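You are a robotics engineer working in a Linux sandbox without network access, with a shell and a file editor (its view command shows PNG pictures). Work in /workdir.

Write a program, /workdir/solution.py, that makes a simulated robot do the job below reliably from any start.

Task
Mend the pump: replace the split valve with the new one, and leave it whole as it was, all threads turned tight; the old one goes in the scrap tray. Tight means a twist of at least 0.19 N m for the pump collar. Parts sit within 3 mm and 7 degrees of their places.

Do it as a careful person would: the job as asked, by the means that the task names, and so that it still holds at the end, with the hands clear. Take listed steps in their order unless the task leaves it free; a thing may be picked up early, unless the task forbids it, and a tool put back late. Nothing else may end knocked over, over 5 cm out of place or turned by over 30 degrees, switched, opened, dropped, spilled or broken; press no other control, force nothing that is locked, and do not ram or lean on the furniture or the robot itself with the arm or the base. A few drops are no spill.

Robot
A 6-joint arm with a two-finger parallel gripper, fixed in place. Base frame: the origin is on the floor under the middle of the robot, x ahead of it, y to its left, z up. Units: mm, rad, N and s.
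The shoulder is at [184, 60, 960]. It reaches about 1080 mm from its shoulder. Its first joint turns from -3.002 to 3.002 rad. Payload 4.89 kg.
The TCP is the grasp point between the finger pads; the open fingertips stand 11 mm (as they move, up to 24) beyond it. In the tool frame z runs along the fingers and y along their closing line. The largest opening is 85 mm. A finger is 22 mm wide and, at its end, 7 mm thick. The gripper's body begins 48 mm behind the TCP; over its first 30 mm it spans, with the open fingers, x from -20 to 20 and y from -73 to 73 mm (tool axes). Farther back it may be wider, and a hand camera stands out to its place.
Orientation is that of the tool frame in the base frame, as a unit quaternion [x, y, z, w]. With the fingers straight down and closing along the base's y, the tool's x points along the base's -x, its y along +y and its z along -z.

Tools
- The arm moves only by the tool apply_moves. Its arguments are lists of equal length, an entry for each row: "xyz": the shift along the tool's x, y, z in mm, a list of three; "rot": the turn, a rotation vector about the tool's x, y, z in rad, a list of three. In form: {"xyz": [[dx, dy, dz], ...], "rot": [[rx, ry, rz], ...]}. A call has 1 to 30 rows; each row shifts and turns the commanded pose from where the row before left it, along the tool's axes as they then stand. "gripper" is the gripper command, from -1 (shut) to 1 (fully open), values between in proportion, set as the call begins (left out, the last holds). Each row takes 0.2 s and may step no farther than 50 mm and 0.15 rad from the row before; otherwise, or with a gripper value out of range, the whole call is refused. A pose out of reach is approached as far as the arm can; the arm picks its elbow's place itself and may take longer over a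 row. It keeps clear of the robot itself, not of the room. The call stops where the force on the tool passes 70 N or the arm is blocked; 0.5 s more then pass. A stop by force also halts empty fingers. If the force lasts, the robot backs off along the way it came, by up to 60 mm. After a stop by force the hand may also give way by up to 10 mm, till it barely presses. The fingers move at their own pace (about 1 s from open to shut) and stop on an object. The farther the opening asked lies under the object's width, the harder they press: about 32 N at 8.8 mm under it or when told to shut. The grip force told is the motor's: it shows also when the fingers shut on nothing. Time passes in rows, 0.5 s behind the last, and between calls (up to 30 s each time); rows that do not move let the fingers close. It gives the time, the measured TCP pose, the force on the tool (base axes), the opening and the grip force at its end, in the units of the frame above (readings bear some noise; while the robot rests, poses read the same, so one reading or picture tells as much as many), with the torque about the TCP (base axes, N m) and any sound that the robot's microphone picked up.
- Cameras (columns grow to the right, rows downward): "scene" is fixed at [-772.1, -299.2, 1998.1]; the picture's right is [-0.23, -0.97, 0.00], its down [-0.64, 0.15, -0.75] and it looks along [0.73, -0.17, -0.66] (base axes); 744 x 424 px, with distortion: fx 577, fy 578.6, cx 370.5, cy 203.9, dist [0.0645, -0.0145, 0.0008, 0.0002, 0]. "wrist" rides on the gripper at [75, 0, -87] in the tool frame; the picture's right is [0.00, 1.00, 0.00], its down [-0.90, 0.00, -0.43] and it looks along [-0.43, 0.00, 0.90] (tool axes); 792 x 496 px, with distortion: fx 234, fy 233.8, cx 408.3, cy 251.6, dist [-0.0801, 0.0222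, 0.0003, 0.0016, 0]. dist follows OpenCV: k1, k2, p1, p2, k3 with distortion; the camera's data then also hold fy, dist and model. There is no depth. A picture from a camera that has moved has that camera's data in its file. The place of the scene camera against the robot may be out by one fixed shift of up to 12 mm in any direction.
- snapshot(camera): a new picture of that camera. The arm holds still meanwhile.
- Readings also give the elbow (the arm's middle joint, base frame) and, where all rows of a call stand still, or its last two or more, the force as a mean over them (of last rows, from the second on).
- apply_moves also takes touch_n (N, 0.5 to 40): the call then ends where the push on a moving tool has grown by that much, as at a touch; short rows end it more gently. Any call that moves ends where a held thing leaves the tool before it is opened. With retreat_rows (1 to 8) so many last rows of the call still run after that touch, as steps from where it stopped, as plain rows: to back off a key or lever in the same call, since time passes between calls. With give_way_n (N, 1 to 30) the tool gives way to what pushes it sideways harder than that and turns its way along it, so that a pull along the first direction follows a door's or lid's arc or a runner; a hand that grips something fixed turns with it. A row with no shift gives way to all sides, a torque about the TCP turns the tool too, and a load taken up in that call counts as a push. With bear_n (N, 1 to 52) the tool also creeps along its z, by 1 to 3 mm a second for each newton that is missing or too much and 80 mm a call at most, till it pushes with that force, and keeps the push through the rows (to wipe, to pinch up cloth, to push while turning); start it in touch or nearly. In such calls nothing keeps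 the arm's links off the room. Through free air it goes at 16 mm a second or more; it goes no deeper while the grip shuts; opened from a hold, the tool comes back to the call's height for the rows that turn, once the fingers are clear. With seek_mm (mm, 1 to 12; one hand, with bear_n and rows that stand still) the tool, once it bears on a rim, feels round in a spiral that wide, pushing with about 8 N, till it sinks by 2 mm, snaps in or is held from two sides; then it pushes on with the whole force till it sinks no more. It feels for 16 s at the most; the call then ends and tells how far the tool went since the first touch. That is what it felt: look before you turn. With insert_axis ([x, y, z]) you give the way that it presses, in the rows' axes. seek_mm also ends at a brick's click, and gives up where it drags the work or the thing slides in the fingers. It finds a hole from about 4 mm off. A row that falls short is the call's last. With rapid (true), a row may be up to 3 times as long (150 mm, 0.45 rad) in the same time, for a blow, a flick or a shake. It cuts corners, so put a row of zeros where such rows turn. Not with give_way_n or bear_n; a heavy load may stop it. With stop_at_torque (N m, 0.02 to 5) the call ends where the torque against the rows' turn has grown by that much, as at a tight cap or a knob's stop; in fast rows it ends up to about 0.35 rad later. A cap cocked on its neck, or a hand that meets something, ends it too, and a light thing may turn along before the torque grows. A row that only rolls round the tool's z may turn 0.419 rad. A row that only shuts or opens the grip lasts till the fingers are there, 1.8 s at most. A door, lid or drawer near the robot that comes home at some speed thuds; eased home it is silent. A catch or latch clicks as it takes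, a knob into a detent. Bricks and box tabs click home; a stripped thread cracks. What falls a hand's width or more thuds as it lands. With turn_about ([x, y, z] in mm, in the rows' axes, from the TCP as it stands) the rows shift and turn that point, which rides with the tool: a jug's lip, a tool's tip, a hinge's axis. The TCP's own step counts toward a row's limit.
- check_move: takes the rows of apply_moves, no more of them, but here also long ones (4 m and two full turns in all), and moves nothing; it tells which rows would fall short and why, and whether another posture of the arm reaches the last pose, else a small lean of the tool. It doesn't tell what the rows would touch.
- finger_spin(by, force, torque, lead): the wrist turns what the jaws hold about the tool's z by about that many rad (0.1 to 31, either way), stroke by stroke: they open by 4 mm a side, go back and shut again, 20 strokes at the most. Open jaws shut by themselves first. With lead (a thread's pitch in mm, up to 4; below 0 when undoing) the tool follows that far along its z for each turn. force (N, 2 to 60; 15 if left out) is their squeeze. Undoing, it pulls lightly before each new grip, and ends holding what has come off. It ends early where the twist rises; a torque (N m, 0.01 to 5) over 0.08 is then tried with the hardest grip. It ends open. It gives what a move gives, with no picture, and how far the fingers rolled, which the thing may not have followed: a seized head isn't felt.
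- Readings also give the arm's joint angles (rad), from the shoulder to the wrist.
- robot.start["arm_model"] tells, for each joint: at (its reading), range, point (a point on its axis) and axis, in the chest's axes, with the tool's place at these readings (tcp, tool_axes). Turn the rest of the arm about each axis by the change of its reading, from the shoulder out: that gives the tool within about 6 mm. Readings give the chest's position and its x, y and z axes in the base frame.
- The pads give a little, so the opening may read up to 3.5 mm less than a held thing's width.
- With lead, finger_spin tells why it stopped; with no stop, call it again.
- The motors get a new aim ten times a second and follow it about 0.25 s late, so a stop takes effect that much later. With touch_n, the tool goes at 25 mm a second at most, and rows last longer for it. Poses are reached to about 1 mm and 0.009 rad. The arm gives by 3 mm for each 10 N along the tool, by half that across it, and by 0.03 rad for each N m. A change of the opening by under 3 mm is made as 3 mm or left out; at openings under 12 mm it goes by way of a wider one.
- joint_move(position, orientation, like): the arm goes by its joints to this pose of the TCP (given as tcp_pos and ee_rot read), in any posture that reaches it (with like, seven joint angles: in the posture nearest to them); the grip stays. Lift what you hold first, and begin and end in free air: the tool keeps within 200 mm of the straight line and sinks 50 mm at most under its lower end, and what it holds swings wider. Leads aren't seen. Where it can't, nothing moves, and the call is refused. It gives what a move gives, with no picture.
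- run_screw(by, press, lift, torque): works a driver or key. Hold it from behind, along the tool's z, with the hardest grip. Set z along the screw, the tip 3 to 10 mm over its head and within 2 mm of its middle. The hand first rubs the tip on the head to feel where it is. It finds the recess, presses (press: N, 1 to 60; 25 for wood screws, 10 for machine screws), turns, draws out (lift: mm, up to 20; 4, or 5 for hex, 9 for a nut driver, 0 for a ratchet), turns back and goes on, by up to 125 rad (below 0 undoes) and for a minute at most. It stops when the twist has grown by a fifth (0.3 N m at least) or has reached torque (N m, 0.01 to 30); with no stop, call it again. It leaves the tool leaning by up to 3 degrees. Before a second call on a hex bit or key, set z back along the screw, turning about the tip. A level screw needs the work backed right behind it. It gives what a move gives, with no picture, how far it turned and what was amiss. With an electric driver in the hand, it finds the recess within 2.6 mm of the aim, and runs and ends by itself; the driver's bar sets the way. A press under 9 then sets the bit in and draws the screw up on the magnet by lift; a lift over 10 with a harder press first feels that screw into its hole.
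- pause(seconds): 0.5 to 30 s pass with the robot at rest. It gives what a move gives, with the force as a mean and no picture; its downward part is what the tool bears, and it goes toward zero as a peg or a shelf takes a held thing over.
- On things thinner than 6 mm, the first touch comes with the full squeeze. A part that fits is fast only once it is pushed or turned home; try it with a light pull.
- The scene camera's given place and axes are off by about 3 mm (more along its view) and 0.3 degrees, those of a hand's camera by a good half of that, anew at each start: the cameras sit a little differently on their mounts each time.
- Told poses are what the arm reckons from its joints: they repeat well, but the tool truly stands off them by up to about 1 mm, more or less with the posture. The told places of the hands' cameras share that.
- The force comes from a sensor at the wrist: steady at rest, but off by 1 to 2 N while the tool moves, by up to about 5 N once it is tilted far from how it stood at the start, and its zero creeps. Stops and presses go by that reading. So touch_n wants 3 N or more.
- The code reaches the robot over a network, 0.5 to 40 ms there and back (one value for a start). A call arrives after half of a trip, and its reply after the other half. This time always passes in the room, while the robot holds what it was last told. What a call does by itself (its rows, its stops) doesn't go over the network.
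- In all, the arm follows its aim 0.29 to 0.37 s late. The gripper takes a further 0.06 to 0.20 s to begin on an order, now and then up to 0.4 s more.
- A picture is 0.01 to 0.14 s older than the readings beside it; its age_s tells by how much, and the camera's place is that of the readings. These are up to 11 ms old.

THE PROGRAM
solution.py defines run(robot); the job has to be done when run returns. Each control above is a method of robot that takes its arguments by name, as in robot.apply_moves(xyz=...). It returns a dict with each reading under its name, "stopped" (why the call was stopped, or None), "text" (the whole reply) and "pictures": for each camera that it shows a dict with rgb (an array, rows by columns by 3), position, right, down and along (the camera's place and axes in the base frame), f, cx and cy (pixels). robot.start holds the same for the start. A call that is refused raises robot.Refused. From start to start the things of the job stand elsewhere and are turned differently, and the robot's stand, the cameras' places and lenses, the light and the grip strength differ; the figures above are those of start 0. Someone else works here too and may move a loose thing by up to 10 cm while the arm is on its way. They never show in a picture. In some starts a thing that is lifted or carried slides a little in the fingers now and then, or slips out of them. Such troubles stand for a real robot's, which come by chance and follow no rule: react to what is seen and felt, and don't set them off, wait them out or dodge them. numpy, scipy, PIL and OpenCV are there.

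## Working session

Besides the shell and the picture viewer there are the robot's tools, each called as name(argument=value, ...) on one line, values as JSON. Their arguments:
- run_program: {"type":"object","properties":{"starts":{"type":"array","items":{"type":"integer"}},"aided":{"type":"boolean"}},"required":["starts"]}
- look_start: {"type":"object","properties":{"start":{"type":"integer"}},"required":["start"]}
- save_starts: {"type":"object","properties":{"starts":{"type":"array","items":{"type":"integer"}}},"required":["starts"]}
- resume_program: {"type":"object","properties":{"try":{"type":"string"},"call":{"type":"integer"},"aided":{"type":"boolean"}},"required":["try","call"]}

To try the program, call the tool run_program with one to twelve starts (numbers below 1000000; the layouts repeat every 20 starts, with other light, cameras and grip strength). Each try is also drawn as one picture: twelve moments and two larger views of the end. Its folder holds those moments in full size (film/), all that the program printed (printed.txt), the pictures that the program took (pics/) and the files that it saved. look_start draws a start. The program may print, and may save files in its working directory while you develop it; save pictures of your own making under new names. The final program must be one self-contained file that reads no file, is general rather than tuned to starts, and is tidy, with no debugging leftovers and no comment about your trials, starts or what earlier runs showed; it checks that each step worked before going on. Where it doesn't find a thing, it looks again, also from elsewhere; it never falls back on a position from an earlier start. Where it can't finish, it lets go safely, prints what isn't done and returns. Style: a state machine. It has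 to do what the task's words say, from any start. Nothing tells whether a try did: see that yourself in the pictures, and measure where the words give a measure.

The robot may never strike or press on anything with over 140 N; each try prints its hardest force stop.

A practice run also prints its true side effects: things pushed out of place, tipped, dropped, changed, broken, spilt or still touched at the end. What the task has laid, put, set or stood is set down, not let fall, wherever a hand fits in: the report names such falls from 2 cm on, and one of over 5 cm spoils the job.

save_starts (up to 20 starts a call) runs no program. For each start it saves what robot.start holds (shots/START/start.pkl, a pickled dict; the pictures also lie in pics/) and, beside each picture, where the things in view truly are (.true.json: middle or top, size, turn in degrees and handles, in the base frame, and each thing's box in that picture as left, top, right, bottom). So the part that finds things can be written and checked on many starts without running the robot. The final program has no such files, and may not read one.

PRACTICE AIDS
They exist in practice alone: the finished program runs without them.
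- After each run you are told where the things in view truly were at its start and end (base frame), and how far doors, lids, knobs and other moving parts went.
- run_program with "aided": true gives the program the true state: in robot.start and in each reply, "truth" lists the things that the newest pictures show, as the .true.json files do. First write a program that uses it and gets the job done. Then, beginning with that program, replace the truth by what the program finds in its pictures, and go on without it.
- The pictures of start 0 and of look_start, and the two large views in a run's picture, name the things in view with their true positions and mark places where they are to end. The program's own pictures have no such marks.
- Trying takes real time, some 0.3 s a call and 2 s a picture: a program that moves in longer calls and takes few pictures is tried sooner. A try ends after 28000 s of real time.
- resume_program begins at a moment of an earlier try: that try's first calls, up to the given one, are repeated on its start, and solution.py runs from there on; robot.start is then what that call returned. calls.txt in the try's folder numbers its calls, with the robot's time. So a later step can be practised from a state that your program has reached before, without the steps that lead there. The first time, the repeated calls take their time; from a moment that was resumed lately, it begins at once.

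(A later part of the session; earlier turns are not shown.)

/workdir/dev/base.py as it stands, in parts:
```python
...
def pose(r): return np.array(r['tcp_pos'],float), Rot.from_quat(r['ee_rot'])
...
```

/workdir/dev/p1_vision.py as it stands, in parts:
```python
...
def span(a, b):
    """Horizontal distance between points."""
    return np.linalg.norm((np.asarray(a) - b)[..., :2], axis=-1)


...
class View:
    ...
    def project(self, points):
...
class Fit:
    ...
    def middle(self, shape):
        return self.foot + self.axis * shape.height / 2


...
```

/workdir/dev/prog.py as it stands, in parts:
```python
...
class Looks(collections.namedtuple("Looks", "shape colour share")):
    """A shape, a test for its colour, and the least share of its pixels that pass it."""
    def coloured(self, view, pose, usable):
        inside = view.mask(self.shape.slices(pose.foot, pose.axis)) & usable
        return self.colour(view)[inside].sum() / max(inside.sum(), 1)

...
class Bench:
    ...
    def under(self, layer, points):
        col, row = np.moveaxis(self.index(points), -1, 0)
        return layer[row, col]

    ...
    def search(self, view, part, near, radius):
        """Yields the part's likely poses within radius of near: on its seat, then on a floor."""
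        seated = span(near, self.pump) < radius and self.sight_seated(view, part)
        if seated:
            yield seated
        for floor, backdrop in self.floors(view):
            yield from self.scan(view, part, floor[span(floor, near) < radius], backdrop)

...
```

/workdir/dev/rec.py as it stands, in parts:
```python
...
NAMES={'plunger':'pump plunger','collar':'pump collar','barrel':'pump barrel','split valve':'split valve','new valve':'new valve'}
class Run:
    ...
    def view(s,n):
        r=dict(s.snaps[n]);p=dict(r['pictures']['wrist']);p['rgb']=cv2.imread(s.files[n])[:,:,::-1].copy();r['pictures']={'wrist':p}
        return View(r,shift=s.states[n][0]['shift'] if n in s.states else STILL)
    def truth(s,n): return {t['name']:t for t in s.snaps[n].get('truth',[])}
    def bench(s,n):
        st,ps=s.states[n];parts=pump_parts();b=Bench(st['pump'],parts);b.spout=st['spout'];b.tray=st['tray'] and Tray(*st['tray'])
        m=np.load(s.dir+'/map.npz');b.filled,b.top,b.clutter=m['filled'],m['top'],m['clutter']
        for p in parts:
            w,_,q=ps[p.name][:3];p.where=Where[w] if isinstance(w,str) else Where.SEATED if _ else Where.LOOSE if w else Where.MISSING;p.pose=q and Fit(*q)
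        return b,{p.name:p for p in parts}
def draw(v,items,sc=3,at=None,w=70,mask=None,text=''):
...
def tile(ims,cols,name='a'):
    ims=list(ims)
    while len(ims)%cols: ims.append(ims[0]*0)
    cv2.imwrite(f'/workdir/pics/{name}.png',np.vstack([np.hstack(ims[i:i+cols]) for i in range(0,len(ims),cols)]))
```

```bash
cd /workdir/dev; cat p4_hand.py
```

```text
# ---------------------------------------------------------------- handling parts

YAWS = np.linspace(0, 2 * np.pi, 24, endpoint=False)
PLAIN_TILTS = (0.0, -0.1, -0.2, 0.1, 0.2)
FAR_TILTS = (-0.35, -0.5, -0.65, 0.35, 0.5)
TURNING_TILTS = (-0.61, 0.61, -0.78, 0.78)
MAX_TILT = 1.1
MAX_REGRIPS = 3
CRAMPED = 12.0     # the cost of a grasp for which the part is better moved first
BLOCKED = 30.0     # the cost of one in which the hand may well meet something
HOVER = 25.0       # mm between the fingertips and a part, or a part and its place
HEADROOM = 18.0    # mm over whatever the hand or its load passes
CLEAR = 250.0      # the TCP over the table, with the fingertips above the whole pump

Grasp = collections.namedtuple("Grasp", "across tilt turning")


def deepest_bite(height, tilt):
    """How far tilted fingertips may go past a point at this height over a floor."""
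    return (height - 2.5 - 11 * abs(np.sin(tilt))) / np.cos(tilt)


def grasp_pose(part, grasp, pose=None):
    """The hand's pose for a grasp, its closing line level and square to the part's axis."""
    pose = pose or part.pose
    way, across = attitude(pose.axis), grasp.across
    height, width = part.grips[way]
    over_floor = part.shape.rest(STILL, pose.axis)[2] + height * pose.axis[2]
    bite = min(part.bite if way == UPRIGHT else 12, deepest_bite(over_floor, grasp.tilt))
    if way == LYING:
        across = unit(np.cross(UP, pose.axis) * (np.cross(UP, pose.axis) @ across))
        if grasp.turning:
            bite = min(bite, deepest_bite(height, np.pi / 2 - abs(grasp.tilt)))
    rot = frame(-UP, np.cross(across, -UP)) @ turn(grasp.tilt * TOOL_Y)
    return Pose(pose.foot + height * pose.axis + (bite - fingertip(width)) * rot[:, 2], rot)


def placing_pose(in_hand, foot, axis, across):
    """The hand's pose that brings a held part to this foot and axis."""
    rot = frame(axis, across) @ frame(in_hand.axis, TOOL_Y).T
    return Pose(foot - rot @ in_hand.foot, rot)


class Planner:
    """Chooses grasps and placings for one part among the things on the table."""

    MARGINS = ((4, 40.0), (12, 1.5), (28, 0.5))    # mm of room, and the cost of lacking it

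    def __init__(self, bench, part):
        self.bench, self.part = bench, part
        relief = bench.relief(but=part)
        self.reliefs = [bench.widened(relief, margin) for margin, _ in self.MARGINS]

    def cost(self, pose, in_pump=False, shut=False):
        """How awkward a pose of the hand is: leaning, cramped, or with its view blocked."""
        tilt = np.arccos(np.clip(-pose.rot[2, 2], -1, 1))
        if tilt > MAX_TILT or not reachable(pose):
            return np.inf
        cost = tilt + 0.2 * abs(roll_of(pose))
        if in_pump:
            return cost
        points = hand_points(pose, 0 if shut else self.part.opening)
        if self.bench.pump[2] > points[:, 2].min():
            return np.inf
        sight_line = np.linspace(pose.tcp + 12 * pose.rot[:, 2], pose.tcp + pose.rot @ CAMERA, 12)
        cost += 4 * (self.bench.depth(self.reliefs[1], sight_line) > 0)
        depths = [self.bench.depth(relief, points) for relief in self.reliefs]
        return cost + sum(weight * np.clip(depth / 20, 0, 1 + depth / 200)
                          for depth, (_, weight) in zip(depths, self.MARGINS) if depth > 0)

    def staleness(self, pose):
        """The added cost of turning the hand as in attempts that have failed."""
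        return 2 * sum(np.trace(rot.T @ pose.rot) > 2.6 for rot in self.part.failed)

    def grasps(self, tilts, turning=False):
        """The possible grasps at these tilts, as (cost, grasp), the cheapest first."""
        axis = self.part.pose.axis
        lines = [level(yaw) for yaw in YAWS] if attitude(axis) != LYING else \
            [sign * unit(np.cross(UP, axis)) for sign in (1, -1)]
        options = []
        for across, tilt in itertools.product(lines, tilts):
            grasp = Grasp(across, tilt, turning)
            pose = grasp_pose(self.part, grasp)
            options.append((self.cost(pose, self.part.seated) + self.staleness(pose), grasp))
        return sorted((o for o in options if np.isfinite(o[0])), key=lambda o: o[0])

    def righting(self, pose):
        """The cost of the slanting grasp that would stand the part up from lying in this pose."""
        grasp = Grasp(np.cross(pose.axis, UP), -0.78, True)
        return min(self.cost(grasp_pose(self.part, grasp, pose)), 20)

    def placing(self, in_hand, point, way, in_pump=False):
        """The cheapest (cost, axis, closing line) to rest the held part on a point."""
        options = []
        for across in map(level, YAWS):
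            for axis in self.part.resting_axes(way, across):
                foot = self.part.shape.rest(point, axis)
                cost = self.cost(placing_pose(in_hand, foot, axis, across), in_pump)
                if way == LYING and np.isfinite(cost):
                    cost += self.righting(Fit(foot, axis))
                options.append((cost, axis, across))
        return min(options, key=lambda option: option[0])

    def parking(self, in_hand, way):
        """The cheapest (cost, spot) at which to rest the held part on the table."""
        spots = itertools.islice(self.bench.free_spots(self.part), 4)
        return min(((self.placing(in_hand, spot, way)[0] + 0.6 * rank, spot)
                    for rank, spot in enumerate(spots)),
                   key=lambda option: option[0], default=(np.inf, None))

    def rearrangement(self):
        """The (cost, grasp, attitude) of a move that leaves the part easier to grip from above."""
        way = attitude(self.part.pose.axis)
        moves = [(PLAIN_TILTS + FAR_TILTS, way, 6.0)]
        if way != UPRIGHT:
            moves.append((TURNING_TILTS, UPRIGHT if way == LYING else LYING, 0.0))
        options = []
        for tilts, then, penalty in moves:
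            for cost, grasp in self.grasps(tilts, turning=then != way)[:12 if way == LYING else 4]:
                in_hand = in_frame(grasp_pose(self.part, grasp), self.part.pose)
                options.append((cost + penalty + self.parking(in_hand, then)[0], grasp, then))
        return min(options, key=lambda option: option[0], default=(np.inf, None, None))

    def push(self):
        """The first and last pose of shut fingers that push the part to where there is room."""
        bench, middle, points = self.bench, self.part.middle, np.vstack(self.part.solids())
        room = np.minimum(bench.distance((self.reliefs[0] <= LUG_TOP) & bench.top), 100)
        options = []
        for way, roll in itertools.product(map(level, YAWS), np.linspace(-2.4, 2.4, 9)):
            behind = np.max((middle - points) @ way) + 20
            tip = at_height(middle - behind * way, points[:, 2].min() + 11)
            rot = viewpoint(tip, roll).rot
            poses = [Pose(tip + step * way - fingertip(0) * rot[:, 2], rot) for step in (0, 35, 70)]
            cost = sum(self.cost(pose, shut=True) for pose in poses) + self.staleness(poses[0])
            gain = bench.under(room, middle + np.outer((25, 50), way)).sum()
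            options.append((cost - 0.2 * gain, poses[0], poses[-1]))
        cost, first, last = min(options, key=lambda option: option[0])
        if not np.isfinite(cost):
            raise Mishap(f"the {self.part.name} is out of reach")
        return first, last


class Handler:
    """Looks for parts, picks them up, carries them and sets them down."""

    def __init__(self, robot):
        self.arm = Arm(robot)
        self.bench = None
        self.camera_shift = STILL

    def look(self):
        return self.arm.look(self.camera_shift)

    def look_from(self, point, height, roll=0.0):
        goal = viewpoint(at_height(point, self.bench.pump[2] + height), roll)
        self.travel(viewpoint(at_height(point, self.clear_height(goal, goal)), roll))
        return self.look()

    def look_around(self, point):
        """Views from over a point, and then from all round it."""
        yield self.look_from(point, 170)
        outwards = bearing(point - BASE)
        for distance, angle in itertools.product((130, 300, 460), (np.pi, 2.2, -2.2, 1.1, -1.1)):
            place = point + distance * level(outwards + angle)
            if self.bench.under(self.bench.distance(self.bench.top), place) > 40:
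                yield self.look_from(place, 260)

    def clear_height(self, start, goal):
        """The height at which the hand and its load pass over everything between two poses."""
        relief, held = self.bench.widened(self.bench.relief(), 16), self.arm.held
        z = max(start.tcp[2], goal.tcp[2])
        for _ in range(3):
            points = []
            for pose in sweep(start, goal, z, 12):
                points.append(hand_points(pose, self.arm.opening))
                points += held.solids(held.held_at(pose)) if held else []
            lack = self.bench.depth(relief, np.vstack(points)) + HEADROOM
            if lack < 2:
                break
            z += lack
        return z

    def travel(self, goal):
        """Goes over everything to a pose, feeling its way down where things are near."""
        above = raised(goal, self.clear_height(goal, goal) - goal.tcp[2])
        self.arm.cross(above, self.clear_height(self.arm.aim, above))
        if above.tcp[2] > goal.tcp[2] and self.arm.feel(goal, step=5, force=6):
            raise Mishap("something is in the hand's way")

    def locate(self, part):
        """Finds the part at its last place, or else farther afield and then again close up."""
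        bench, decoys = self.bench, []
        near = part.middle if part.pose else bench.pump
        for number, view in enumerate(self.look_around(near)):
            found = part.known and bench.confirm(view, part, 8)
            if not found:
                part.where = Where.MISSING
                guesses = bench.search(view, part, near, 700 if number else 180)
                found = self.follow_up(part, guesses, decoys)
            if found:
                part.pose = found
                part.where = Where.SEATED if span(part.middle, bench.pump) < 6 else Where.LOOSE
                return
        raise Mishap(f"the {part.name} is not in sight")

    def follow_up(self, part, guesses, decoys):
        """Looks closely at each guess until one is the part; the others are noted as decoys."""
        for guess in guesses:
            place = guess.middle(part.shape)
            if all(span(place, decoy) > 30 for decoy in decoys):
                found = next(self.bench.search(self.look_from(place, 140, 0.6), part, place, 24), None)
                if found:
                    return found
                decoys.append(place)
        return None

    def recheck(self, part, reach):
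        """Looks again at a part that is about to be gripped or has just been let go."""
        found = self.bench.confirm(self.look(), part, reach)
        if not found:
            part.where = Where.MISSING
            raise Mishap(f"the {part.name} is not where it was")
        part.pose = found

    def over(self, part, pose):
        """The pose raised till the open fingertips hover over the part."""
        top = max(solid[:, 2].max() for solid in part.solids())
        return raised(pose, top + HOVER - hand_points(pose, part.opening)[:, 2].min())

    def pick(self, part, grasp):
        arm = self.arm
        arm.open_to(part.opening)
        part.failed.append(grasp_pose(part, grasp).rot)
        self.travel(self.over(part, grasp_pose(part, grasp)))
        if not part.seated:
            self.recheck(part, 6)
            arm.adjust(self.over(part, grasp_pose(part, grasp)))
        goal = grasp_pose(part, grasp)
        if arm.feel(goal, step=5, force=6):
            shortfall = arm.pose.tcp[2] - goal.tcp[2]
            if shortfall > 4:
                part.where = Where.MISSING
                raise Mishap(f"something is in the way of the {part.name}")
            part.pose.foot = part.pose.foot + (shortfall + 2) * UP
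        if not part.seated:
            self.recheck(part, 4)
        arm.adjust(grasp_pose(part, grasp))
        arm.shut()
        self.take_hold(part)
        part.failed.clear()

    def take_hold(self, part):
        """Checks that the shut fingers have the part, and lifts it clear of its place."""
        arm, where = self.arm, part.where
        part.width = part.grips[attitude(part.pose.axis)][1]
        if not arm.holds(part.width):
            part.where = Where.MISSING
            raise Mishap(f"the fingers missed the {part.name}")
        lift = self.bench.pump[2] + part.entry - part.pose.foot[2] if part.seated else 0.0
        arm.held, part.where, part.in_hand = part, Where.HELD, in_frame(arm.pose, part.pose)
        start = arm.aim
        if arm.feel(raised(start, lift + 12), step=5, force=20):
            arm.feel(start, force=10)
            arm.open_to(part.opening)
            part.where = where
            raise Mishap(f"the {part.name} is stuck")

    def nudge(self, part, first, last):
        """Pushes the part aside with the shut fingers."""
        arm = self.arm
        part.failed.append(first.rot)
        arm.shut()
        self.travel(self.over(part, first))
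        if not arm.feel(first, step=5, force=6):
            arm.feel(last, step=4, force=10)
            part.failed.clear()
        part.where = Where.MISSING
        self.clear_hand()

    def fetch(self, part, ways=(UPRIGHT,)):
        """Ends with the part gripped from above, as it rests in one of these ways."""
        for _ in range(6):
            if not part.seated:
                self.locate(part)
            planner = Planner(self.bench, part)
            plain = planner.grasps(PLAIN_TILTS) if attitude(part.pose.axis) in ways else []
            if plain and (part.seated or plain[0][0] < CRAMPED):
                self.pick(part, plain[0][1])
                return
            cost, grasp, then = planner.rearrangement()
            if cost < (BLOCKED if part.failed else np.inf):
                self.pick(part, grasp)
                self.park(part, then)
            else:
                self.nudge(part, *planner.push())
        raise Mishap(f"the {part.name} cannot be gripped from above")

    def has_slid(self, part, view):
        """Whether the part has slid in the fingers; if so, measures how it sits now."""
        hand, shape = self.arm.pose, part.shape
        expected = part.held_at(hand)

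        def slide(feet, axes):
            shifts = feet - expected.foot
            ends = np.stack([shifts, shifts + (axes - expected.axis) * shape.height])
            return np.linalg.norm(ends, axis=-1).max(axis=0)

        def unlikeliness(feet, axes):
            rise = (feet - expected.foot + (axes - expected.axis) * shape.height / 2) @ UP
            return 0.06 * (np.log1p(slide(feet, axes) ** 2) + np.maximum(rise - 1, 0))

        x, y, z = hand.rot.T
        freedoms = np.array([np.r_[x, STILL], np.r_[z, STILL], np.r_[STILL, y * 1.2 / shape.height]])
        found = fit(view, shape, expected, freedoms, 15, np.ones(view.size, bool), unlikeliness)
        if found.support < 0.5 or slide(found.foot, found.axis) < 2.5:
            return False
        part.in_hand = in_frame(hand, found)
        return True

    def bring(self, part, point, way, hover, in_pump=False):
        """Carries the part to hover over a point; returns the pose that rests it there."""
        cost, axis, across = Planner(self.bench, part).placing(part.in_hand, point, way, in_pump)
        if not np.isfinite(cost):
            raise Mishap(f"the {part.name} cannot be brought to its place")
        foot = part.shape.rest(point, axis)
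        self.travel(raised(placing_pose(part.in_hand, foot, axis, across), hover))
        view = self.look()
        if self.has_slid(part, view) and in_pump and part.regrips < MAX_REGRIPS:
            part.regrips += 1
            raise Mishap(f"the {part.name} has slid in the fingers")
        pose = placing_pose(part.in_hand, foot, axis, across)
        self.arm.adjust(raised(pose, hover))
        return pose, view

    def set_down(self, part, pose):
        """Lowers the part from over a pose until it touches, and lets go of it there."""
        arm = self.arm
        if not arm.feel(raised(pose, -15)) or arm.pose.tcp[2] > pose.tcp[2] + 17:
            raise Mishap(f"the {part.name} did not come to rest where it should")
        self.let_go(part, raised(arm.pose, pose.tcp[2] - arm.pose.tcp[2]))

    def let_go(self, part, pose):
        part.pose, part.where = part.held_at(pose), Where.LOOSE
        self.arm.open_to(part.opening)
        self.arm.follow([self.over(part, self.arm.aim)], 15)

    def park(self, part, way=UPRIGHT):
        """Sets the held part down on a free spot of the table."""
        _, spot = Planner(self.bench, part).parking(part.in_hand, way)
        if spot is None:
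            raise Mishap(f"there is no room for the {part.name}")
        pose, _ = self.bring(part, spot, way, HOVER)
        self.set_down(part, pose)
        self.recheck(part, 8)

    def insert(self, part, height):
        """Lowers the held part into the pump until its foot is at this height over the table."""
        arm = self.arm
        pose, _ = self.bring(part, self.bench.pump + height * UP, UPRIGHT,
                             part.entry - height + 12, in_pump=True)
        for coaxing in (None, {}, {"seek_mm": 3}, {"seek_mm": 5}):
            if coaxing is not None:
                arm.press(8, **coaxing)
                pose = Pose(at_height(arm.pose.tcp, pose.tcp[2]), pose.rot)
            arm.feel(raised(pose, -12), step=3)
            if arm.pose.tcp[2] < pose.tcp[2] + 4:
                return pose
        raise Mishap(f"the {part.name} does not go home")

    def rise(self, height):
        """Feels its way up until the TCP is at least this high over the table."""
        aim, z = self.arm.aim, self.bench.pump[2] + height
        if aim.tcp[2] < z:
            self.arm.feel(drawn_in(at_height(aim.tcp, z), aim.rot[:, 2], roll_of(aim)), step=5, force=15)

    def clear_hand(self):
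        """Sets down whatever is held, opens the fingers and rises clear."""
        arm = self.arm
        if arm.held:
            self.rise(CLEAR)
            self.park(arm.held, attitude(arm.held.held_at(arm.pose).axis))
        if arm.squeeze > 2:
            arm.open_to(arm.opening + 13)
        if self.bench:
            self.rise(CLEAR)
```

```bash
cd /workdir/dev; cat p5_job.py; cat harness.py drops.py sm.sh
```

```text
# ---------------------------------------------------------------- the job

class State(enum.Enum):
    FIND_PUMP = "find the pump"
    MEASURE_PUMP = "measure the pump"
    SURVEY = "find the scrap tray and the new valve"
    PLUNGER_OUT = "take the plunger out"
    COLLAR_OFF = "unscrew the collar"
    BARREL_OFF = "lift the barrel off"
    SCRAP_VALVE = "put the split valve in the scrap tray"
    VALVE_IN = "fit the new valve"
    BARREL_ON = "put the barrel back"
    COLLAR_ON = "put the collar back"
    TIGHTEN = "tighten the collar"
    PLUNGER_IN = "put the plunger back"
    CHECK = "check the finished work"
    DONE = "done"


MAX_ATTEMPTS = 9            # at any one state
PITCH = 2.0
LOOSE_COLLAR = 94.5         # its foot over the table while it rests on the thread
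PALM_ON_BARREL = 113.0      # the TCP over the table when the palm meets the barrel's top
OVER_BARREL = 200.0         # the same with the fingertips well above the barrel
COLLAR_GRIP = 28.0          # the TCP over the foot of the gripped collar
COLLAR_WIDTH = 2 * COLLAR.radius
SPIN_TORQUE, PROOF_TORQUE = 0.36, 0.3    # N m


def weighting(axis, along, across):
    """The least-squares weight of a point with these errors along an axis and across it."""
    return np.eye(3) / across + np.outer(axis, axis) * (1 / along - 1 / across)


class Job(Handler):
    """The state machine. Each state's method does its step, checks it and names the next."""

    def __init__(self, robot):
        super().__init__(robot)
        self.parts = pump_parts()
        self.plunger, self.collar, self.barrel, self.old_valve, self.new_valve = self.parts
        self.views = []
        self.sightings = []
        self.felt_height = None
        self.attempts = collections.Counter()

    def run(self):
        state, troubled = State.FIND_PUMP, False
        while state is not State.DONE and self.attempts[state] < MAX_ATTEMPTS:
            self.attempts[state] += 1
            try:
                if troubled:
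                    self.clear_hand()
                troubled = False
                state = getattr(self, state.name.lower())()
            except (Mishap, self.arm.robot.Refused) as mishap:
                print(f"Trying to {state.value}: {mishap}.")
                troubled = True
        if state is State.DONE:
            print("The pump is mended and the split valve is in the scrap tray.")
        else:
            self.give_up(state)

    def give_up(self, state):
        try:
            self.clear_hand()
        except (Mishap, self.arm.robot.Refused) as mishap:
            print(f"While letting go: {mishap}.")
        steps = list(State)
        print("Not done:", "; ".join(step.value for step in steps[steps.index(state):-1]) + ".")

    def find_pump(self):
        """Looks down from places round the robot, farther and farther to either side."""
        ahead = bearing(self.arm.robot.start["tcp_pos"] - BASE)
        width = 2 + self.attempts[State.FIND_PUMP]
        angles = [ahead + 0.45 * step for step in sorted(range(-width, width + 1), key=abs)]
        for radius, angle in itertools.product((680, 560), (a for a in angles if abs(a) < 2.7)):
            self.arm.cross(viewpoint(at_height(BASE + radius * level(angle), WORKTOP + 380), lean=0.2))
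            self.views = [self.look()]
            found = sight_pump(self.views[0])
            if found and found.support > 0.7 and found.score > 1.3:
                self.bench = Bench(found.foot, self.parts)
                return State.MEASURE_PUMP
        raise Mishap("the pump is not in sight")

    def measure_pump(self):
        """Views the pump from over its knob at several rolls, which also places the camera."""
        for clearance, roll in ((75, 0.0), (42, 2.1), (42, -2.1), (42, 0.0)):
            self.arm.cross(viewpoint(self.bench.pump + (PUMP.height + clearance) * UP, roll))
            view = self.arm.look()
            found = fit_pump(view, self.bench.pump - view.rot @ self.camera_shift, 8)
            self.views.append(view)
            if found.support > 0.65:
                self.sightings.append((view, fit(view, KNOB, found, SLIDE, 0).foot))
                self.place_pump()
        if len(self.sightings) < 3:
            raise Mishap("the pump cannot be made out")
        self.bench.spout = self.bench.sight_spout([view for view, _ in self.sightings])
        for part in (self.plunger, self.collar, self.barrel, self.old_valve):
            self.mark_seated(part, part.seat)
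        return State.SURVEY

    def place_pump(self):
        """Solves for the pump's foot and the camera's shift on its mount, by least squares."""
        along = self.sightings[0][0].axes[2] @ self.sightings[0][0].rot
        rows, values = [np.hstack([np.zeros((3, 3)), weighting(along, 4.0, 1.5)])], [STILL]
        for view, foot in self.sightings:
            weight = weighting(unit(foot + PUMP.height * UP - view.eye), 1.5, 0.3)
            rows.append(weight @ np.hstack([np.eye(3), -view.rot]))
            values.append(weight @ foot)
        if self.felt_height:
            rows.append([np.r_[UP, STILL] / 0.1])
            values.append([self.felt_height / 0.1])
        solution = np.linalg.lstsq(np.vstack(rows), np.concatenate(values), rcond=None)[0]
        moved = solution[:3] - self.bench.pump
        self.bench.pump, self.camera_shift = solution[:3], solution[3:]
        for part in self.bench.loose():
            part.pose.foot = part.pose.foot + (moved if part.seated else moved * UP)

    def mark_seated(self, part, height):
        part.pose, part.where = Fit(self.bench.pump + height * UP, UP), Where.SEATED

    def survey(self):
        bench, valve = self.bench, self.new_valve
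        for view in self.views:
            bench.carve(view)
        for view in itertools.chain(self.views[::-1], self.look_round_pump()):
            bench.carve(view)
            bench.tray = bench.tray or bench.sight_tray(view)
            found = not valve.known and next(bench.scan(view, valve, *bench.floors(view)[0]), None)
            if found and found.support > 0.85:
                valve.pose, valve.where = found, Where.LOOSE
            if bench.tray and valve.known:
                for earlier in self.views:
                    bench.carve(earlier)
                self.views.clear()
                return State.PLUNGER_OUT
        raise Mishap("the scrap tray or the new valve is not in sight")

    def look_round_pump(self):
        """Views from beside the pump and from before it."""
        front = self.bench.spout + np.pi
        for distance, angle in itertools.product((200, 340), (1.2, -1.2, 0.0)):
            self.arm.cross(viewpoint(self.bench.pump + distance * level(front + angle) + 320 * UP))
            self.views.append(self.look())
            yield self.views[-1]

    def plunger_out(self):
        self.fetch(self.plunger)
        self.park(self.plunger)
        return State.COLLAR_OFF

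    def collar_off(self):
        if not self.collar.seated:
            self.locate(self.collar)
        if self.collar.seated:
            self.unscrew()
        else:
            self.fetch(self.collar)
        self.park(self.collar)
        return State.BARREL_OFF

    def reach_collar(self):
        """Lowers the open fingers round the collar, feeling the pump's height with the palm."""
        arm, pump = self.arm, self.bench.pump
        arm.open_to(self.collar.opening)
        self.travel(viewpoint(pump + OVER_BARREL * UP))
        if arm.feel(viewpoint(pump + (PALM_ON_BARREL + 14) * UP), step=5, force=6):
            raise Mishap("something is in the way of the collar")
        if not arm.feel(viewpoint(pump + (PALM_ON_BARREL - 12) * UP), step=2):
            raise Mishap("the barrel is not under the palm")
        self.felt_height = arm.pose.tcp[2] - PALM_ON_BARREL
        self.place_pump()
        arm.move(viewpoint(self.collar.pose.foot + COLLAR_GRIP * UP))

    def unscrew(self):
        """Ends with the collar in the hand, clear of the barrel."""
        arm = self.arm
        self.reach_collar()
        for _ in range(4):
            arm.spin(by=-12, lead=-PITCH)
            if arm.holds(COLLAR_WIDTH):
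                break
        else:
            arm.move(viewpoint(self.bench.pump + (LOOSE_COLLAR + COLLAR_GRIP) * UP, roll_of(arm.aim)))
            arm.shut()
        self.mark_seated(self.collar, arm.pose.tcp[2] - COLLAR_GRIP - self.bench.pump[2])
        self.take_hold(self.collar)

    def barrel_off(self):
        self.fetch(self.barrel)
        self.park(self.barrel)
        return State.SCRAP_VALVE

    def find_tray(self):
        for view in self.look_around(self.bench.tray.middle):
            tray = self.bench.sight_tray(view)
            if tray:
                self.bench.tray = tray
                return view
        raise Mishap("the scrap tray is not in sight")

    def valve_is_scrapped(self):
        """Whether the split valve shows inside the tray."""
        view, valve = self.find_tray(), self.old_valve
        found = (self.bench.confirm(view, valve, 8)
                 or next(self.bench.search(view, valve, self.bench.tray.middle, 80), None))
        if found:
            valve.pose = found
        valve.where = Where.LOOSE if found else Where.MISSING
        return valve.known and self.bench.under(self.bench.footprint(self.bench.tray.corners), valve.middle)

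    def scrap_valve(self):
        """A valve that has fallen into the tray is set down anew, if the fingers can get at it."""
        valve = self.old_valve
        if self.attempts[State.SCRAP_VALVE] < 5 or not self.valve_is_scrapped():
            self.fetch(valve, (UPRIGHT, LYING))
            self.find_tray()
            floor = at_height(self.bench.tray.middle, self.bench.pump[2] + TRAY_FLOOR)
            pose, view = self.bring(valve, floor, attitude(valve.pose.axis), 12)
            around = view.project(floor + 24 * np.array([level(yaw) for yaw in YAWS]))
            if view.sample(is_red(view), around).sum() < 0.8 * view.sample(view.clear, around).sum():
                raise Mishap("the scrap tray is not where it was")
            self.set_down(valve, pose)
            if not self.valve_is_scrapped():
                raise Mishap("the split valve is not in the scrap tray")
        return State.CHECK if self.plunger.seated else State.VALVE_IN

    def install(self, part):
        """Fetches a part, seats it in the pump, and looks whether it has stayed there."""
        self.fetch(part)
        self.let_go(part, self.insert(part, part.seat))
        self.mark_seated(part, part.seat)
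        self.recheck(part, 2)

    def valve_in(self):
        self.install(self.new_valve)
        return State.BARREL_ON

    def barrel_on(self):
        self.install(self.barrel)
        return State.COLLAR_ON

    def collar_on(self):
        self.fetch(self.collar)
        self.insert(self.collar, LOOSE_COLLAR)
        self.arm.press(5)
        self.arm.held = None
        self.mark_seated(self.collar, LOOSE_COLLAR)
        return State.TIGHTEN

    def tighten(self):
        arm, collar = self.arm, self.collar
        if not collar.seated:
            return State.COLLAR_ON
        if not arm.holds(COLLAR_WIDTH):
            self.reach_collar()
        for _ in range(5):
            arm.spin(by=24, lead=PITCH, torque=SPIN_TORQUE)
            if "twist" in str(arm.stopped) and self.collar_is_tight():
                break
        else:
            raise Mishap("the collar does not come tight")
        self.mark_seated(collar, self.feel_collar())
        if collar.pose.foot[2] > self.bench.pump[2] + collar.seat + 2.5:
            self.unscrew()
            raise Mishap("the collar came tight before it was home")
        arm.move(viewpoint(self.bench.pump + OVER_BARREL * UP))
        return State.PLUNGER_IN

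    def collar_is_tight(self):
        """Grips the collar anew and tries whether it withstands the proof torque."""
        arm = self.arm
        lowest = self.bench.pump + (self.collar.seat + COLLAR_GRIP) * UP
        grip = at_height(lowest, max(lowest[2], arm.pose.tcp[2]))
        arm.open_to(self.collar.opening)
        arm.cross(viewpoint(grip))
        arm.shut()
        turning = [viewpoint(grip, roll) for roll in np.linspace(0.02, 0.5, 25)]
        tight = arm.follow(turning, 5, stop_at_torque=PROOF_TORQUE) and "torque grew" in arm.stopped
        arm.open_to(self.collar.opening)
        return tight

    def feel_collar(self):
        """The height of the collar's foot over the table, felt with the fingertips on its top."""
        arm, opening = self.arm, 38.0
        home = self.bench.pump + (self.collar.seat + COLLAR.height + fingertip(opening)) * UP
        arm.move(viewpoint(home + 16 * UP))
        arm.open_to(opening)
        if not arm.feel(viewpoint(home - 8 * UP), step=2):
            self.collar.where = Where.MISSING
            raise Mishap("the collar is not on the pump")
        return self.collar.seat + arm.pose.tcp[2] - home[2]

    def plunger_in(self):
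        self.install(self.plunger)
        return State.CHECK

    def check(self):
        if not self.valve_is_scrapped():
            return State.SCRAP_VALVE
        view = self.look_from(self.bench.pump, PUMP.height + 75)
        found = fit_pump(view, self.bench.pump, 4)
        if found.support < 0.65 or np.linalg.norm(found.foot - self.bench.pump) > 8:
            raise Mishap("the pump does not look whole")
        return State.DONE


def run(robot):
    Job(robot).run()


# ======== development harness ========
import pickle as _pk, time as _tm, traceback as _tb
_LOG = open('log.txt', 'w'); _REC = []; _TRUTH = {}; _N = [0]; _JOB = []; _PREV = {}
_NAMES = {'plunger': 'pump plunger', 'collar': 'pump collar', 'barrel': 'pump barrel', 'split valve': 'split valve', 'new valve': 'new valve'}
def _f(v, d=1): return '(' + ' '.join(f'{x:.{d}f}' for x in np.ravel(v)) + ')'
def _log(*a): print(*a, file=_LOG, flush=True)
class _Robot:
    def __init__(s, r):
        _PREV.update(r.start); s.r = r; s.start = r.start; s.Refused = r.Refused
    def __getattr__(s, name):
        def call(**k):
            r = getattr(s.r, name)(**k); _N[0] += 1
            if name == 'snapshot':
                _TRUTH.clear(); _TRUTH.update({t['name']: t for t in r.get('truth', [])})
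                if _N[0] == 1: _log('keys', list(r), r['text'][:300])
                _PREV.update(r); r0, r = r, dict(_PREV)
            else: _PREV.update(r); r0 = r
            lite = {a: b for a, b in r.items() if a != 'pictures'}
            lite['pictures'] = {c: {a: b for a, b in p.items() if a != 'rgb'} for c, p in r.get('pictures', {}).items()}
            _REC.append((_N[0], name, k, lite))
            skip = ('clock', 'tcp_pos', 'ee_rot', 'force:', 'wrist_torque', 'opening', 'finger_force', 'joint angles', 'elbow', 'chest', 'joints allow', 'truth', 'pictures', 'mean', 'stops so far')
            ex = [l[:150].replace("the force on the tool changed by as much as was asked; the commanded pose now lies on the row's line, as far along as the tool got", 'touch') for l in r['text'].split('\n') if not l.startswith(skip)]
            o = {a: (round(b, 2) if isinstance(b, float) else b) for a, b in k.items() if a not in ('xyz', 'rot', 'insert_axis')}
            if name != 'snapshot': _log(f" {_N[0]} t{r['clock']:.0f} {name[:5]} {len(k.get('xyz', []))} {o or ''} {_f(r['tcp_pos'])} j{r['joint angles'][6]:.2f} F{_f(r['force'],0)} Tz{r['wrist_torque'][2]:.2f} op{r['opening']} {r['finger_force']}", *ex)
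            return r0
        return call
def _err(part, f):
    t = _TRUTH.get(_NAMES[part.name])
    if not t or f is None: return ''
    h = 33 if part.name == 'plunger' else part.shape.height / 2
    return f"err{_f(f.foot + f.axis * h - np.array(t['centre']))} truetilt {t.get('tilt')}"
def _fit(f): return 'None' if f is None else f'{_f(f.foot)} ax{_f(f.axis,2)} sc{f.score:.2f} su{f.support:.2f}'
def _wrap(cls, name, after):
    old = getattr(cls, name)
    def new(self, *a, **k):
        t = _tm.process_time(); r = old(self, *a, **k); after(self, r, _tm.process_time() - t, *a, **k); return r
    setattr(cls, name, new)
_LAST = []
_wrap(Looks, 'matches', lambda s, r, t, v, f, u, *a: _LAST.append((f, s.coloured(v, f, u), r)))
def _show(tag):
    def after(s, r, t, view, part, *a):
        best = max(_LAST, key=lambda e: (e[0] is r, e[0].score), default=(None, 0, 0)); _LAST.clear()
        _log(f'V {tag} @{_N[0]} {part.name}', 'OK' if r else 'NO', _fit(best[0]), f'col{best[1]:.2f}', _err(part, best[0]), f'{t:.1f}s')
    return after
_wrap(Bench, 'confirm', _show('confirm'))
_se = Bench.search
def _search(s, view, part, *a):
    t = _tm.process_time(); _LAST.clear()
    for f in _se(s, view, part, *a):
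        _show('search')(s, f, _tm.process_time() - t, view, part); yield f; t = _tm.process_time()
    _show('search')(s, None, _tm.process_time() - t, view, part)
Bench.search = _search
_wrap(Bench, 'sight_tray', lambda s, r, t, v: _log('V tray', r and _f(r.middle), _TRUTH.get('spump scrap', {}).get('top')))
_wrap(Job, 'place_pump', lambda s, r, t: _log('V pump', _f(s.bench.pump), 'shift', _f(s.camera_shift), 'last', _f(s.sightings[-1][1]), _TRUTH.get('pump barrel', {}).get('centre')))
_wrap(Job, 'collar_is_tight', lambda s, r, t: _log('V tight', r))
_wrap(Job, 'feel_collar', lambda s, r, t: _log('V collar height', round(r, 2)))
_wrap(Planner, 'rearrangement', lambda s, r, t: _log('V rearrange', round(r[0], 1), r[1] and r[1].tilt, r[2], f'{t:.1f}s'))
_wrap(Planner, 'push', lambda s, r, t: _log('V rearr push', _f(r[0].tcp, 0), _f(r[1].tcp, 0), f'{t:.1f}s'))
_cg = Handler.has_slid
def _check_grip(s, part, view):
    before = part.in_hand; r = _cg(s, part, view); a = part.in_hand
    _log(f'V grip @{_N[0]} {part.name} was', _f(before.foot), 'd', _f(a.foot - before.foot), 'dtilt', _f(np.degrees(a.axis[0] - before.axis[0])), 'prior', _err(part, Fit(s.arm.pose.tcp + s.arm.pose.rot @ before.foot, s.arm.pose.rot @ before.axis)), 'now', _err(part, part.held_at(s.arm.pose)))
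    _REC.append((_N[0], 'grip', part.name, (before.foot, before.axis, s.camera_shift)))
    return r
Handler.has_slid = _check_grip
_lk = Handler.look
def _look(s):
    v = _lk(s)
    if s.bench: _REC.append((_N[0], 'state', dict(shift=s.camera_shift, pump=s.bench.pump, spout=s.bench.spout, tray=s.bench.tray and tuple(s.bench.tray)), {p.name: (p.where.name, 0, p.pose and (p.pose.foot, p.pose.axis)) for p in s.parts}))
    return v
Handler.look = _look
for _s in list(State)[:-1]:
    def _mk(s, old):
        def new(self):
            _log('S', s.name)
            try: return old(self)
            except Mishap as m:
                _log('M', s.name, f'@{_N[0]}', m); raise
        return new
    setattr(Job, _s.name.lower(), _mk(_s, getattr(Job, _s.name.lower())))
def run(robot):
    job = Job(_Robot(robot)); _JOB.append(job)
    try: job.run()
    except Exception:
        _tb.print_exc(file=_LOG); print(_tb.format_exc()[-700:])
    print('calls', _N[0], 'clock', _REC and [r for r in _REC if r[1] not in ('state', 'grip')][-1][3]['clock'])
    _pk.dump(_REC, open('rec.pkl', 'wb'))
    if job.bench: np.savez_compressed('map.npz', filled=job.bench.filled, top=job.bench.top, clutter=job.bench.clutter)


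# ======== development: let go of parts in mid-carry to practise the recovery ========
import random as _rd
_DROPS = collections.Counter(); _RNG = _rd.Random()
_P = {'plunger': 0.35, 'collar': 0.4, 'barrel': 0.7, 'split valve': 0.6, 'new valve': 0.8}
_fo = Arm.follow
def _follow(s, poses, step, **o):
    poses = list(poses)
    if s.held and not o and len(poses) > 6 and _DROPS[s.held.name] < 1 and sum(_DROPS.values()) < 3 and _RNG.random() < _P[s.held.name]:
        _DROPS[s.held.name] += 1
        m = _RNG.randrange(1, len(poses) - 3)
        _fo(s, poses[:m], step); part = s.held; s.held = None
        _fo(s, poses[m:m + 3], step, gripper=min(1.0, (part.width + 14) / 42.5 - 1))
        _log('M DROP', part.name, _f(s.pose.tcp)); s.held = part
        s.shut()
    return _fo(s, poses, step, **o)
Arm.follow = _follow
#!/bin/bash
# summary of a batch
for d in /workdir/runs/$1_start*; do echo "== ${d##*/}"; grep -E '^(M|V (tight F|collar h|rearr)|V .* NO )|seek|passed its limit|Traceback' $d/log.txt | sed -E 's/truetilt/tt/g; s/\{.bear_n.: 8, //; s/the tool went since the first touch//; s/Grasp.*tilt=/tilt=/; s/np.float64//' | cut -c1-${2:-130}; done
```

```bash
cd /workdir/dev; cat > t2.py <<'EOF'
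from rec import *
ims=[]
def first(run,pat,k=0):
    return [int(l.split('@')[1].split()[0]) for l in open(f'/workdir/runs/{run}/log.txt') if l.startswith('M') and pat in l][k]
for run,name,pat,back in (('024_start58','split valve','valve slipped',0),('024_start59','split valve','valve slipped',0),('024_start45','barrel','barrel slipped',0),('024_start40','barrel','missed',1),('024_start52','barrel','in the way',1),('024_start53','barrel','in the way of the barrel',1),('024_start53','collar','in the way of the collar',1),('024_start46','plunger',"hand's way",1)):
    R=Run(run); n0=first(run,pat); ns=[k for k in sorted(R.states) if NAMES[name] in R.truth(k)]
    ns=[k for k in ns if k<n0][-1:] if back else [k for k in ns if k>n0]
    n=min(ns[:6],key=lambda k:np.linalg.norm(R.view(k).project(np.array(R.truth(k)[NAMES[name]]['centre']))-[400,200]))
    t=R.truth(n)[NAMES[name]]; b,P=R.bench(n); p=P[name]; v=R.view(n)
    print(run,n0,n,t['centre'],t.get('tilt'),'r',round(span(t['centre'],b.pump)),p.pose.axis.round(2))
    ims.append(draw(v,[(p.shape,p.pose)] if back else [],sc=1.5,at=t['centre'],w=100,text=run[-2:]+' '+name))
tile(ims,4)
EOF
python3 t2.py
```

```text
024_start58 96 120 [495.0, -634.0, 835.0] 90 r 46 [-0. -0.  1.]
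024_start59 72 89 [608.0, -519.0, 835.0] 90 r 46 [-0.01  0.01  1.  ]
024_start45 86 99 [632.0, -378.0, 754.0] 90 r 217 [0. 0. 1.]
024_start40 75 48 [520.0, -645.0, 869.0] 0 r 1 [0. 0. 1.]
024_start52 156 154 [497.0, 570.0, 842.0] 94 r 42 [ 0.96  0.27 -0.07]
024_start53 166 164 [471.0, -797.0, 757.0] 94 r 211 [ 0.59  0.8  -0.07]
024_start53 60 58 [445.0, -692.0, 766.0] 90 r 180 [-0.14  0.99  0.  ]
024_start46 38 35 [695.0, 362.0, 755.0] 82 r 150 [0. 0. 1.]
```

View /workdir/pics/a.png

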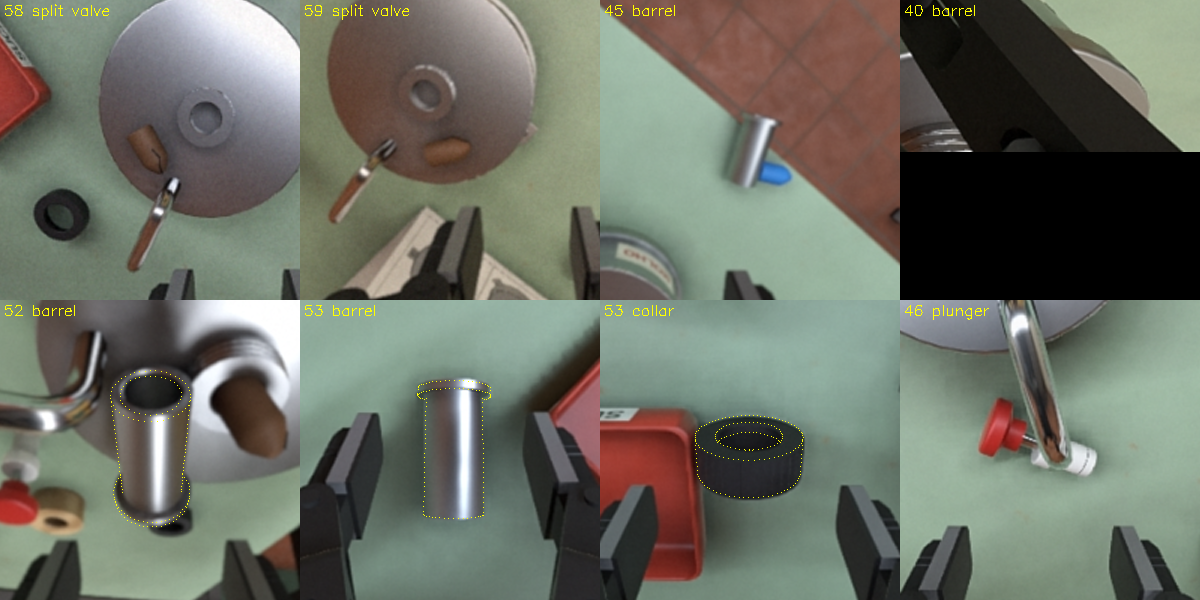

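```bash
cd /workdir/dev; cat > t5.py <<'EOF'
from rec import *
import time
old=Looks.matches
def m(s,v,f,u,least=1.0):
    r=old(s,v,f,u,least); print('   ',f.middle(s.shape).round(0),f.axis.round(2),round(f.score,2),round(f.support,2),'col',round(s.coloured(v,f,u),2),r); return r
Looks.matches=m
for run,name,n in (('024_start58','split valve',120),('024_start59','split valve',89),('024_start45','barrel',99)):
    R=Run(run); t=R.truth(n)[NAMES[name]]; b,P=R.bench(n); p=P[name]; v=R.view(n)
    c=np.array(t['centre']); u=v.project(c).round().astype(int)
    print(run,c,'red blue light',[round(float(x[u[1],u[0]]),2) for x in (v.red,v.blue,v.light)],'top',b.under(b.top,c),'clutter',b.under(b.clutter,c))
    f=next(b.search(v,p,c,30),None); print(f and f.foot)
EOF
python3 t5.py 2>&1 | awk '/^024/{n=0} {if(n++<7 || !/^   /)print}'; grep -A12 'valve slipped' ../runs/024_start58/log.txt | cut -c1-170 | head -30; grep -B3 -A3 -m1 missed ../runs/024_start40/log.txt | cut -c1-200;  grep -E '^(V|M)' ../runs/024_start40/log.txt | tail -42 | head -14| cut -c1-170
```

```text
024_start58 [ 495. -634.  835.] red blue light [0.36, -0.02, -0.78] top True clutter 0.0
    [ 494. -635.  835.] [ 0.83 -0.56  0.  ] 1.51 0.96 col 0.36 True
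[ 480.25190924 -625.00156882  834.9961868 ]
024_start59 [ 608. -519.  835.] red blue light [0.37, -0.07, -0.56] top True clutter 0.0
    [ 606. -519.  834.] [0.54 0.84 0.  ] 1.13 0.96 col 0.23 False
    [ 606. -518.  834.] [0.53 0.85 0.  ] 1.13 0.95 col 0.22 False
    [ 606. -518.  834.] [0.54 0.84 0.  ] 1.13 0.95 col 0.23 False
    [ 606. -518.  834.] [0.53 0.85 0.  ] 1.13 0.93 col 0.23 False
    [ 606. -519.  834.] [0.53 0.85 0.  ] 1.13 0.93 col 0.23 False
    [ 606. -519.  834.] [0.54 0.84 0.  ] 1.13 0.93 col 0.23 False
None
024_start45 [ 632. -378.  754.] red blue light [0.13, 0.15, -0.26] top True clutter 0.0
    [ 625. -380.  757.] [-0.39  0.92 -0.07] 1.29 0.73 col 0.78 True
[ 638.03730013 -408.87374935  759.25207123]
M SCRAP_VALVE @96 the split valve slipped out of the fingers
 97 t290 apply 18 {'touch_n': 15} (430.8 -633.2 989.9) j-0.03 F(-0 -0 0) Tz0.00 op32.8 0.0
S SCRAP_VALVE
 98 t291 apply 3  (430.3 -634.1 989.8) j-0.00 F(-0 -0 0) Tz0.00 op32.8 0.0
 99 t292 apply 3  (430.6 -634.4 909.8) j0.00 F(-0 -0 0) Tz0.02 op32.8 0.1
V search @100 split valve OK (482.0 -624.9 835.0) ax(0.84 -0.55 0.00) sc1.45 su0.96 col0.68 err(1.2 -0.2 -0.0) truetilt 90 0.7s
 101 t295 apply 8  (496.3 -634.1 909.4) j0.60 F(-0 -0 0) Tz0.00 op32.8 0.1
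 102 t296 apply 2  (496.2 -634.1 909.5) j0.60 F(-1 0 0) Tz0.01 op32.8 0.0
V search @103 split valve NO (482.1 -625.4 835.0) ax(0.82 -0.57 0.00) sc1.17 su0.77 col0.54 err(1.1 -1.1 -0.0) truetilt 90 0.9s
V search @103 split valve OK (482.0 -624.9 835.0) ax(0.84 -0.55 0.00) sc1.45 su0.95 col0.68 err(1.2 -0.2 -0.0) truetilt 90 0.0s
V search @103 split valve OK (481.9 -624.9 835.0) ax(0.84 -0.55 0.00) sc1.45 su0.93 col0.68 err(1.1 -0.2 -0.0) truetilt 90 0.0s
V search @103 split valve OK (502.5 -638.5 835.0) ax(-0.84 0.55 0.00) sc1.23 su0.90 col0.64 err(-6.7 4.9 -0.0) truetilt 90 0.0s
V search @103 split valve OK (502.6 -638.5 835.0) ax(-0.84 0.55 0.00) sc1.22 su0.90 col0.64 err(-6.6 4.8 -0.0) truetilt 90 0.0s
V confirm @73 barrel OK (300.8 -769.4 804.2) ax(0.00 0.00 -1.00) sc1.43 su0.79 col0.48  0.1s
 74 t251 apply 2  (300.3 -769.4 789.7) j-1.70 F(1 0 0) Tz0.00 op52.8 0.0
 75 t252 apply 1 {'gripper': -1.0} (301.4 -769.4 789.5) j-1.70 F(1 0 0) Tz0.00 op39.0 25.7
M BARREL_OFF @75 the fingers missed the barrel
 76 t254 apply 1 {'gripper': 0.22} (301.4 -769.4 790.6) j-1.70 F(1 0 1) Tz0.01 op52.5 0.0
 77 t260 apply 30 {'touch_n': 15} (301.1 -769.1 937.0) j-1.70 F(1 0 -1) Tz-0.01 op52.8 0.1
 78 t264 apply 12 {'touch_n': 15} (300.4 -769.3 991.2) j-1.70 F(1 0 -0) Tz-0.02 op52.8 0.0
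V search @97 barrel OK (300.1 -767.7 804.2) ax(0.00 0.00 -1.00) sc1.58 su0.89 col0.83 err(-0.9 1.3 0.2) truetilt 180 1.3s
V search @100 barrel OK (300.2 -767.9 804.2) ax(0.00 0.00 -1.00) sc1.88 su0.92 col0.81 err(-0.8 1.1 0.2) truetilt 180 1.2s
V rearrange 8.4 -0.65 inverted 0.9s
V confirm @103 barrel OK (299.0 -769.2 804.2) ax(0.00 0.00 -1.00) sc1.87 su0.91 col0.26 err(-2.0 -0.2 0.2) truetilt 180 0.1s
V confirm @106 barrel OK (298.8 -769.2 804.2) ax(0.00 0.00 -1.00) sc1.95 su0.94 col0.15 err(-2.2 -0.2 0.2) truetilt 180 0.1s
V grip @112 barrel was (-15.5 -0.0 -9.2) d (-4.9 0.0 1.4) dtilt (3.5) prior err(-1.2 4.8 -1.1) truetilt 175 now err(-0.7 2.6 0.9) truetilt 175
V confirm @117 barrel OK (219.2 -797.5 804.2) ax(0.00 0.00 -1.00) sc1.98 su0.93 col0.27  0.1s
V confirm @120 barrel OK (219.8 -798.6 804.2) ax(0.00 0.00 -1.00) sc1.71 su0.85 col0.81  0.1s
V rearrange 6.0 0.0 inverted 1.0s
V confirm @123 barrel OK (219.7 -799.0 804.2) ax(0.00 0.00 -1.00) sc1.62 su0.74 col0.73  0.1s
V confirm @126 barrel OK (220.1 -799.6 804.2) ax(0.00 0.00 -1.00) sc1.52 su0.89 col0.45  0.1s
M BARREL_OFF @128 the fingers missed the barrel
V search @134 barrel OK (219.0 -798.7 804.2) ax(0.00 0.00 -1.00) sc1.72 su0.92 col0.82  1.9s
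V search @137 barrel OK (219.4 -798.7 804.2) ax(0.00 0.00 -1.00) sc1.74 su0.87 col0.79  1.5s
```

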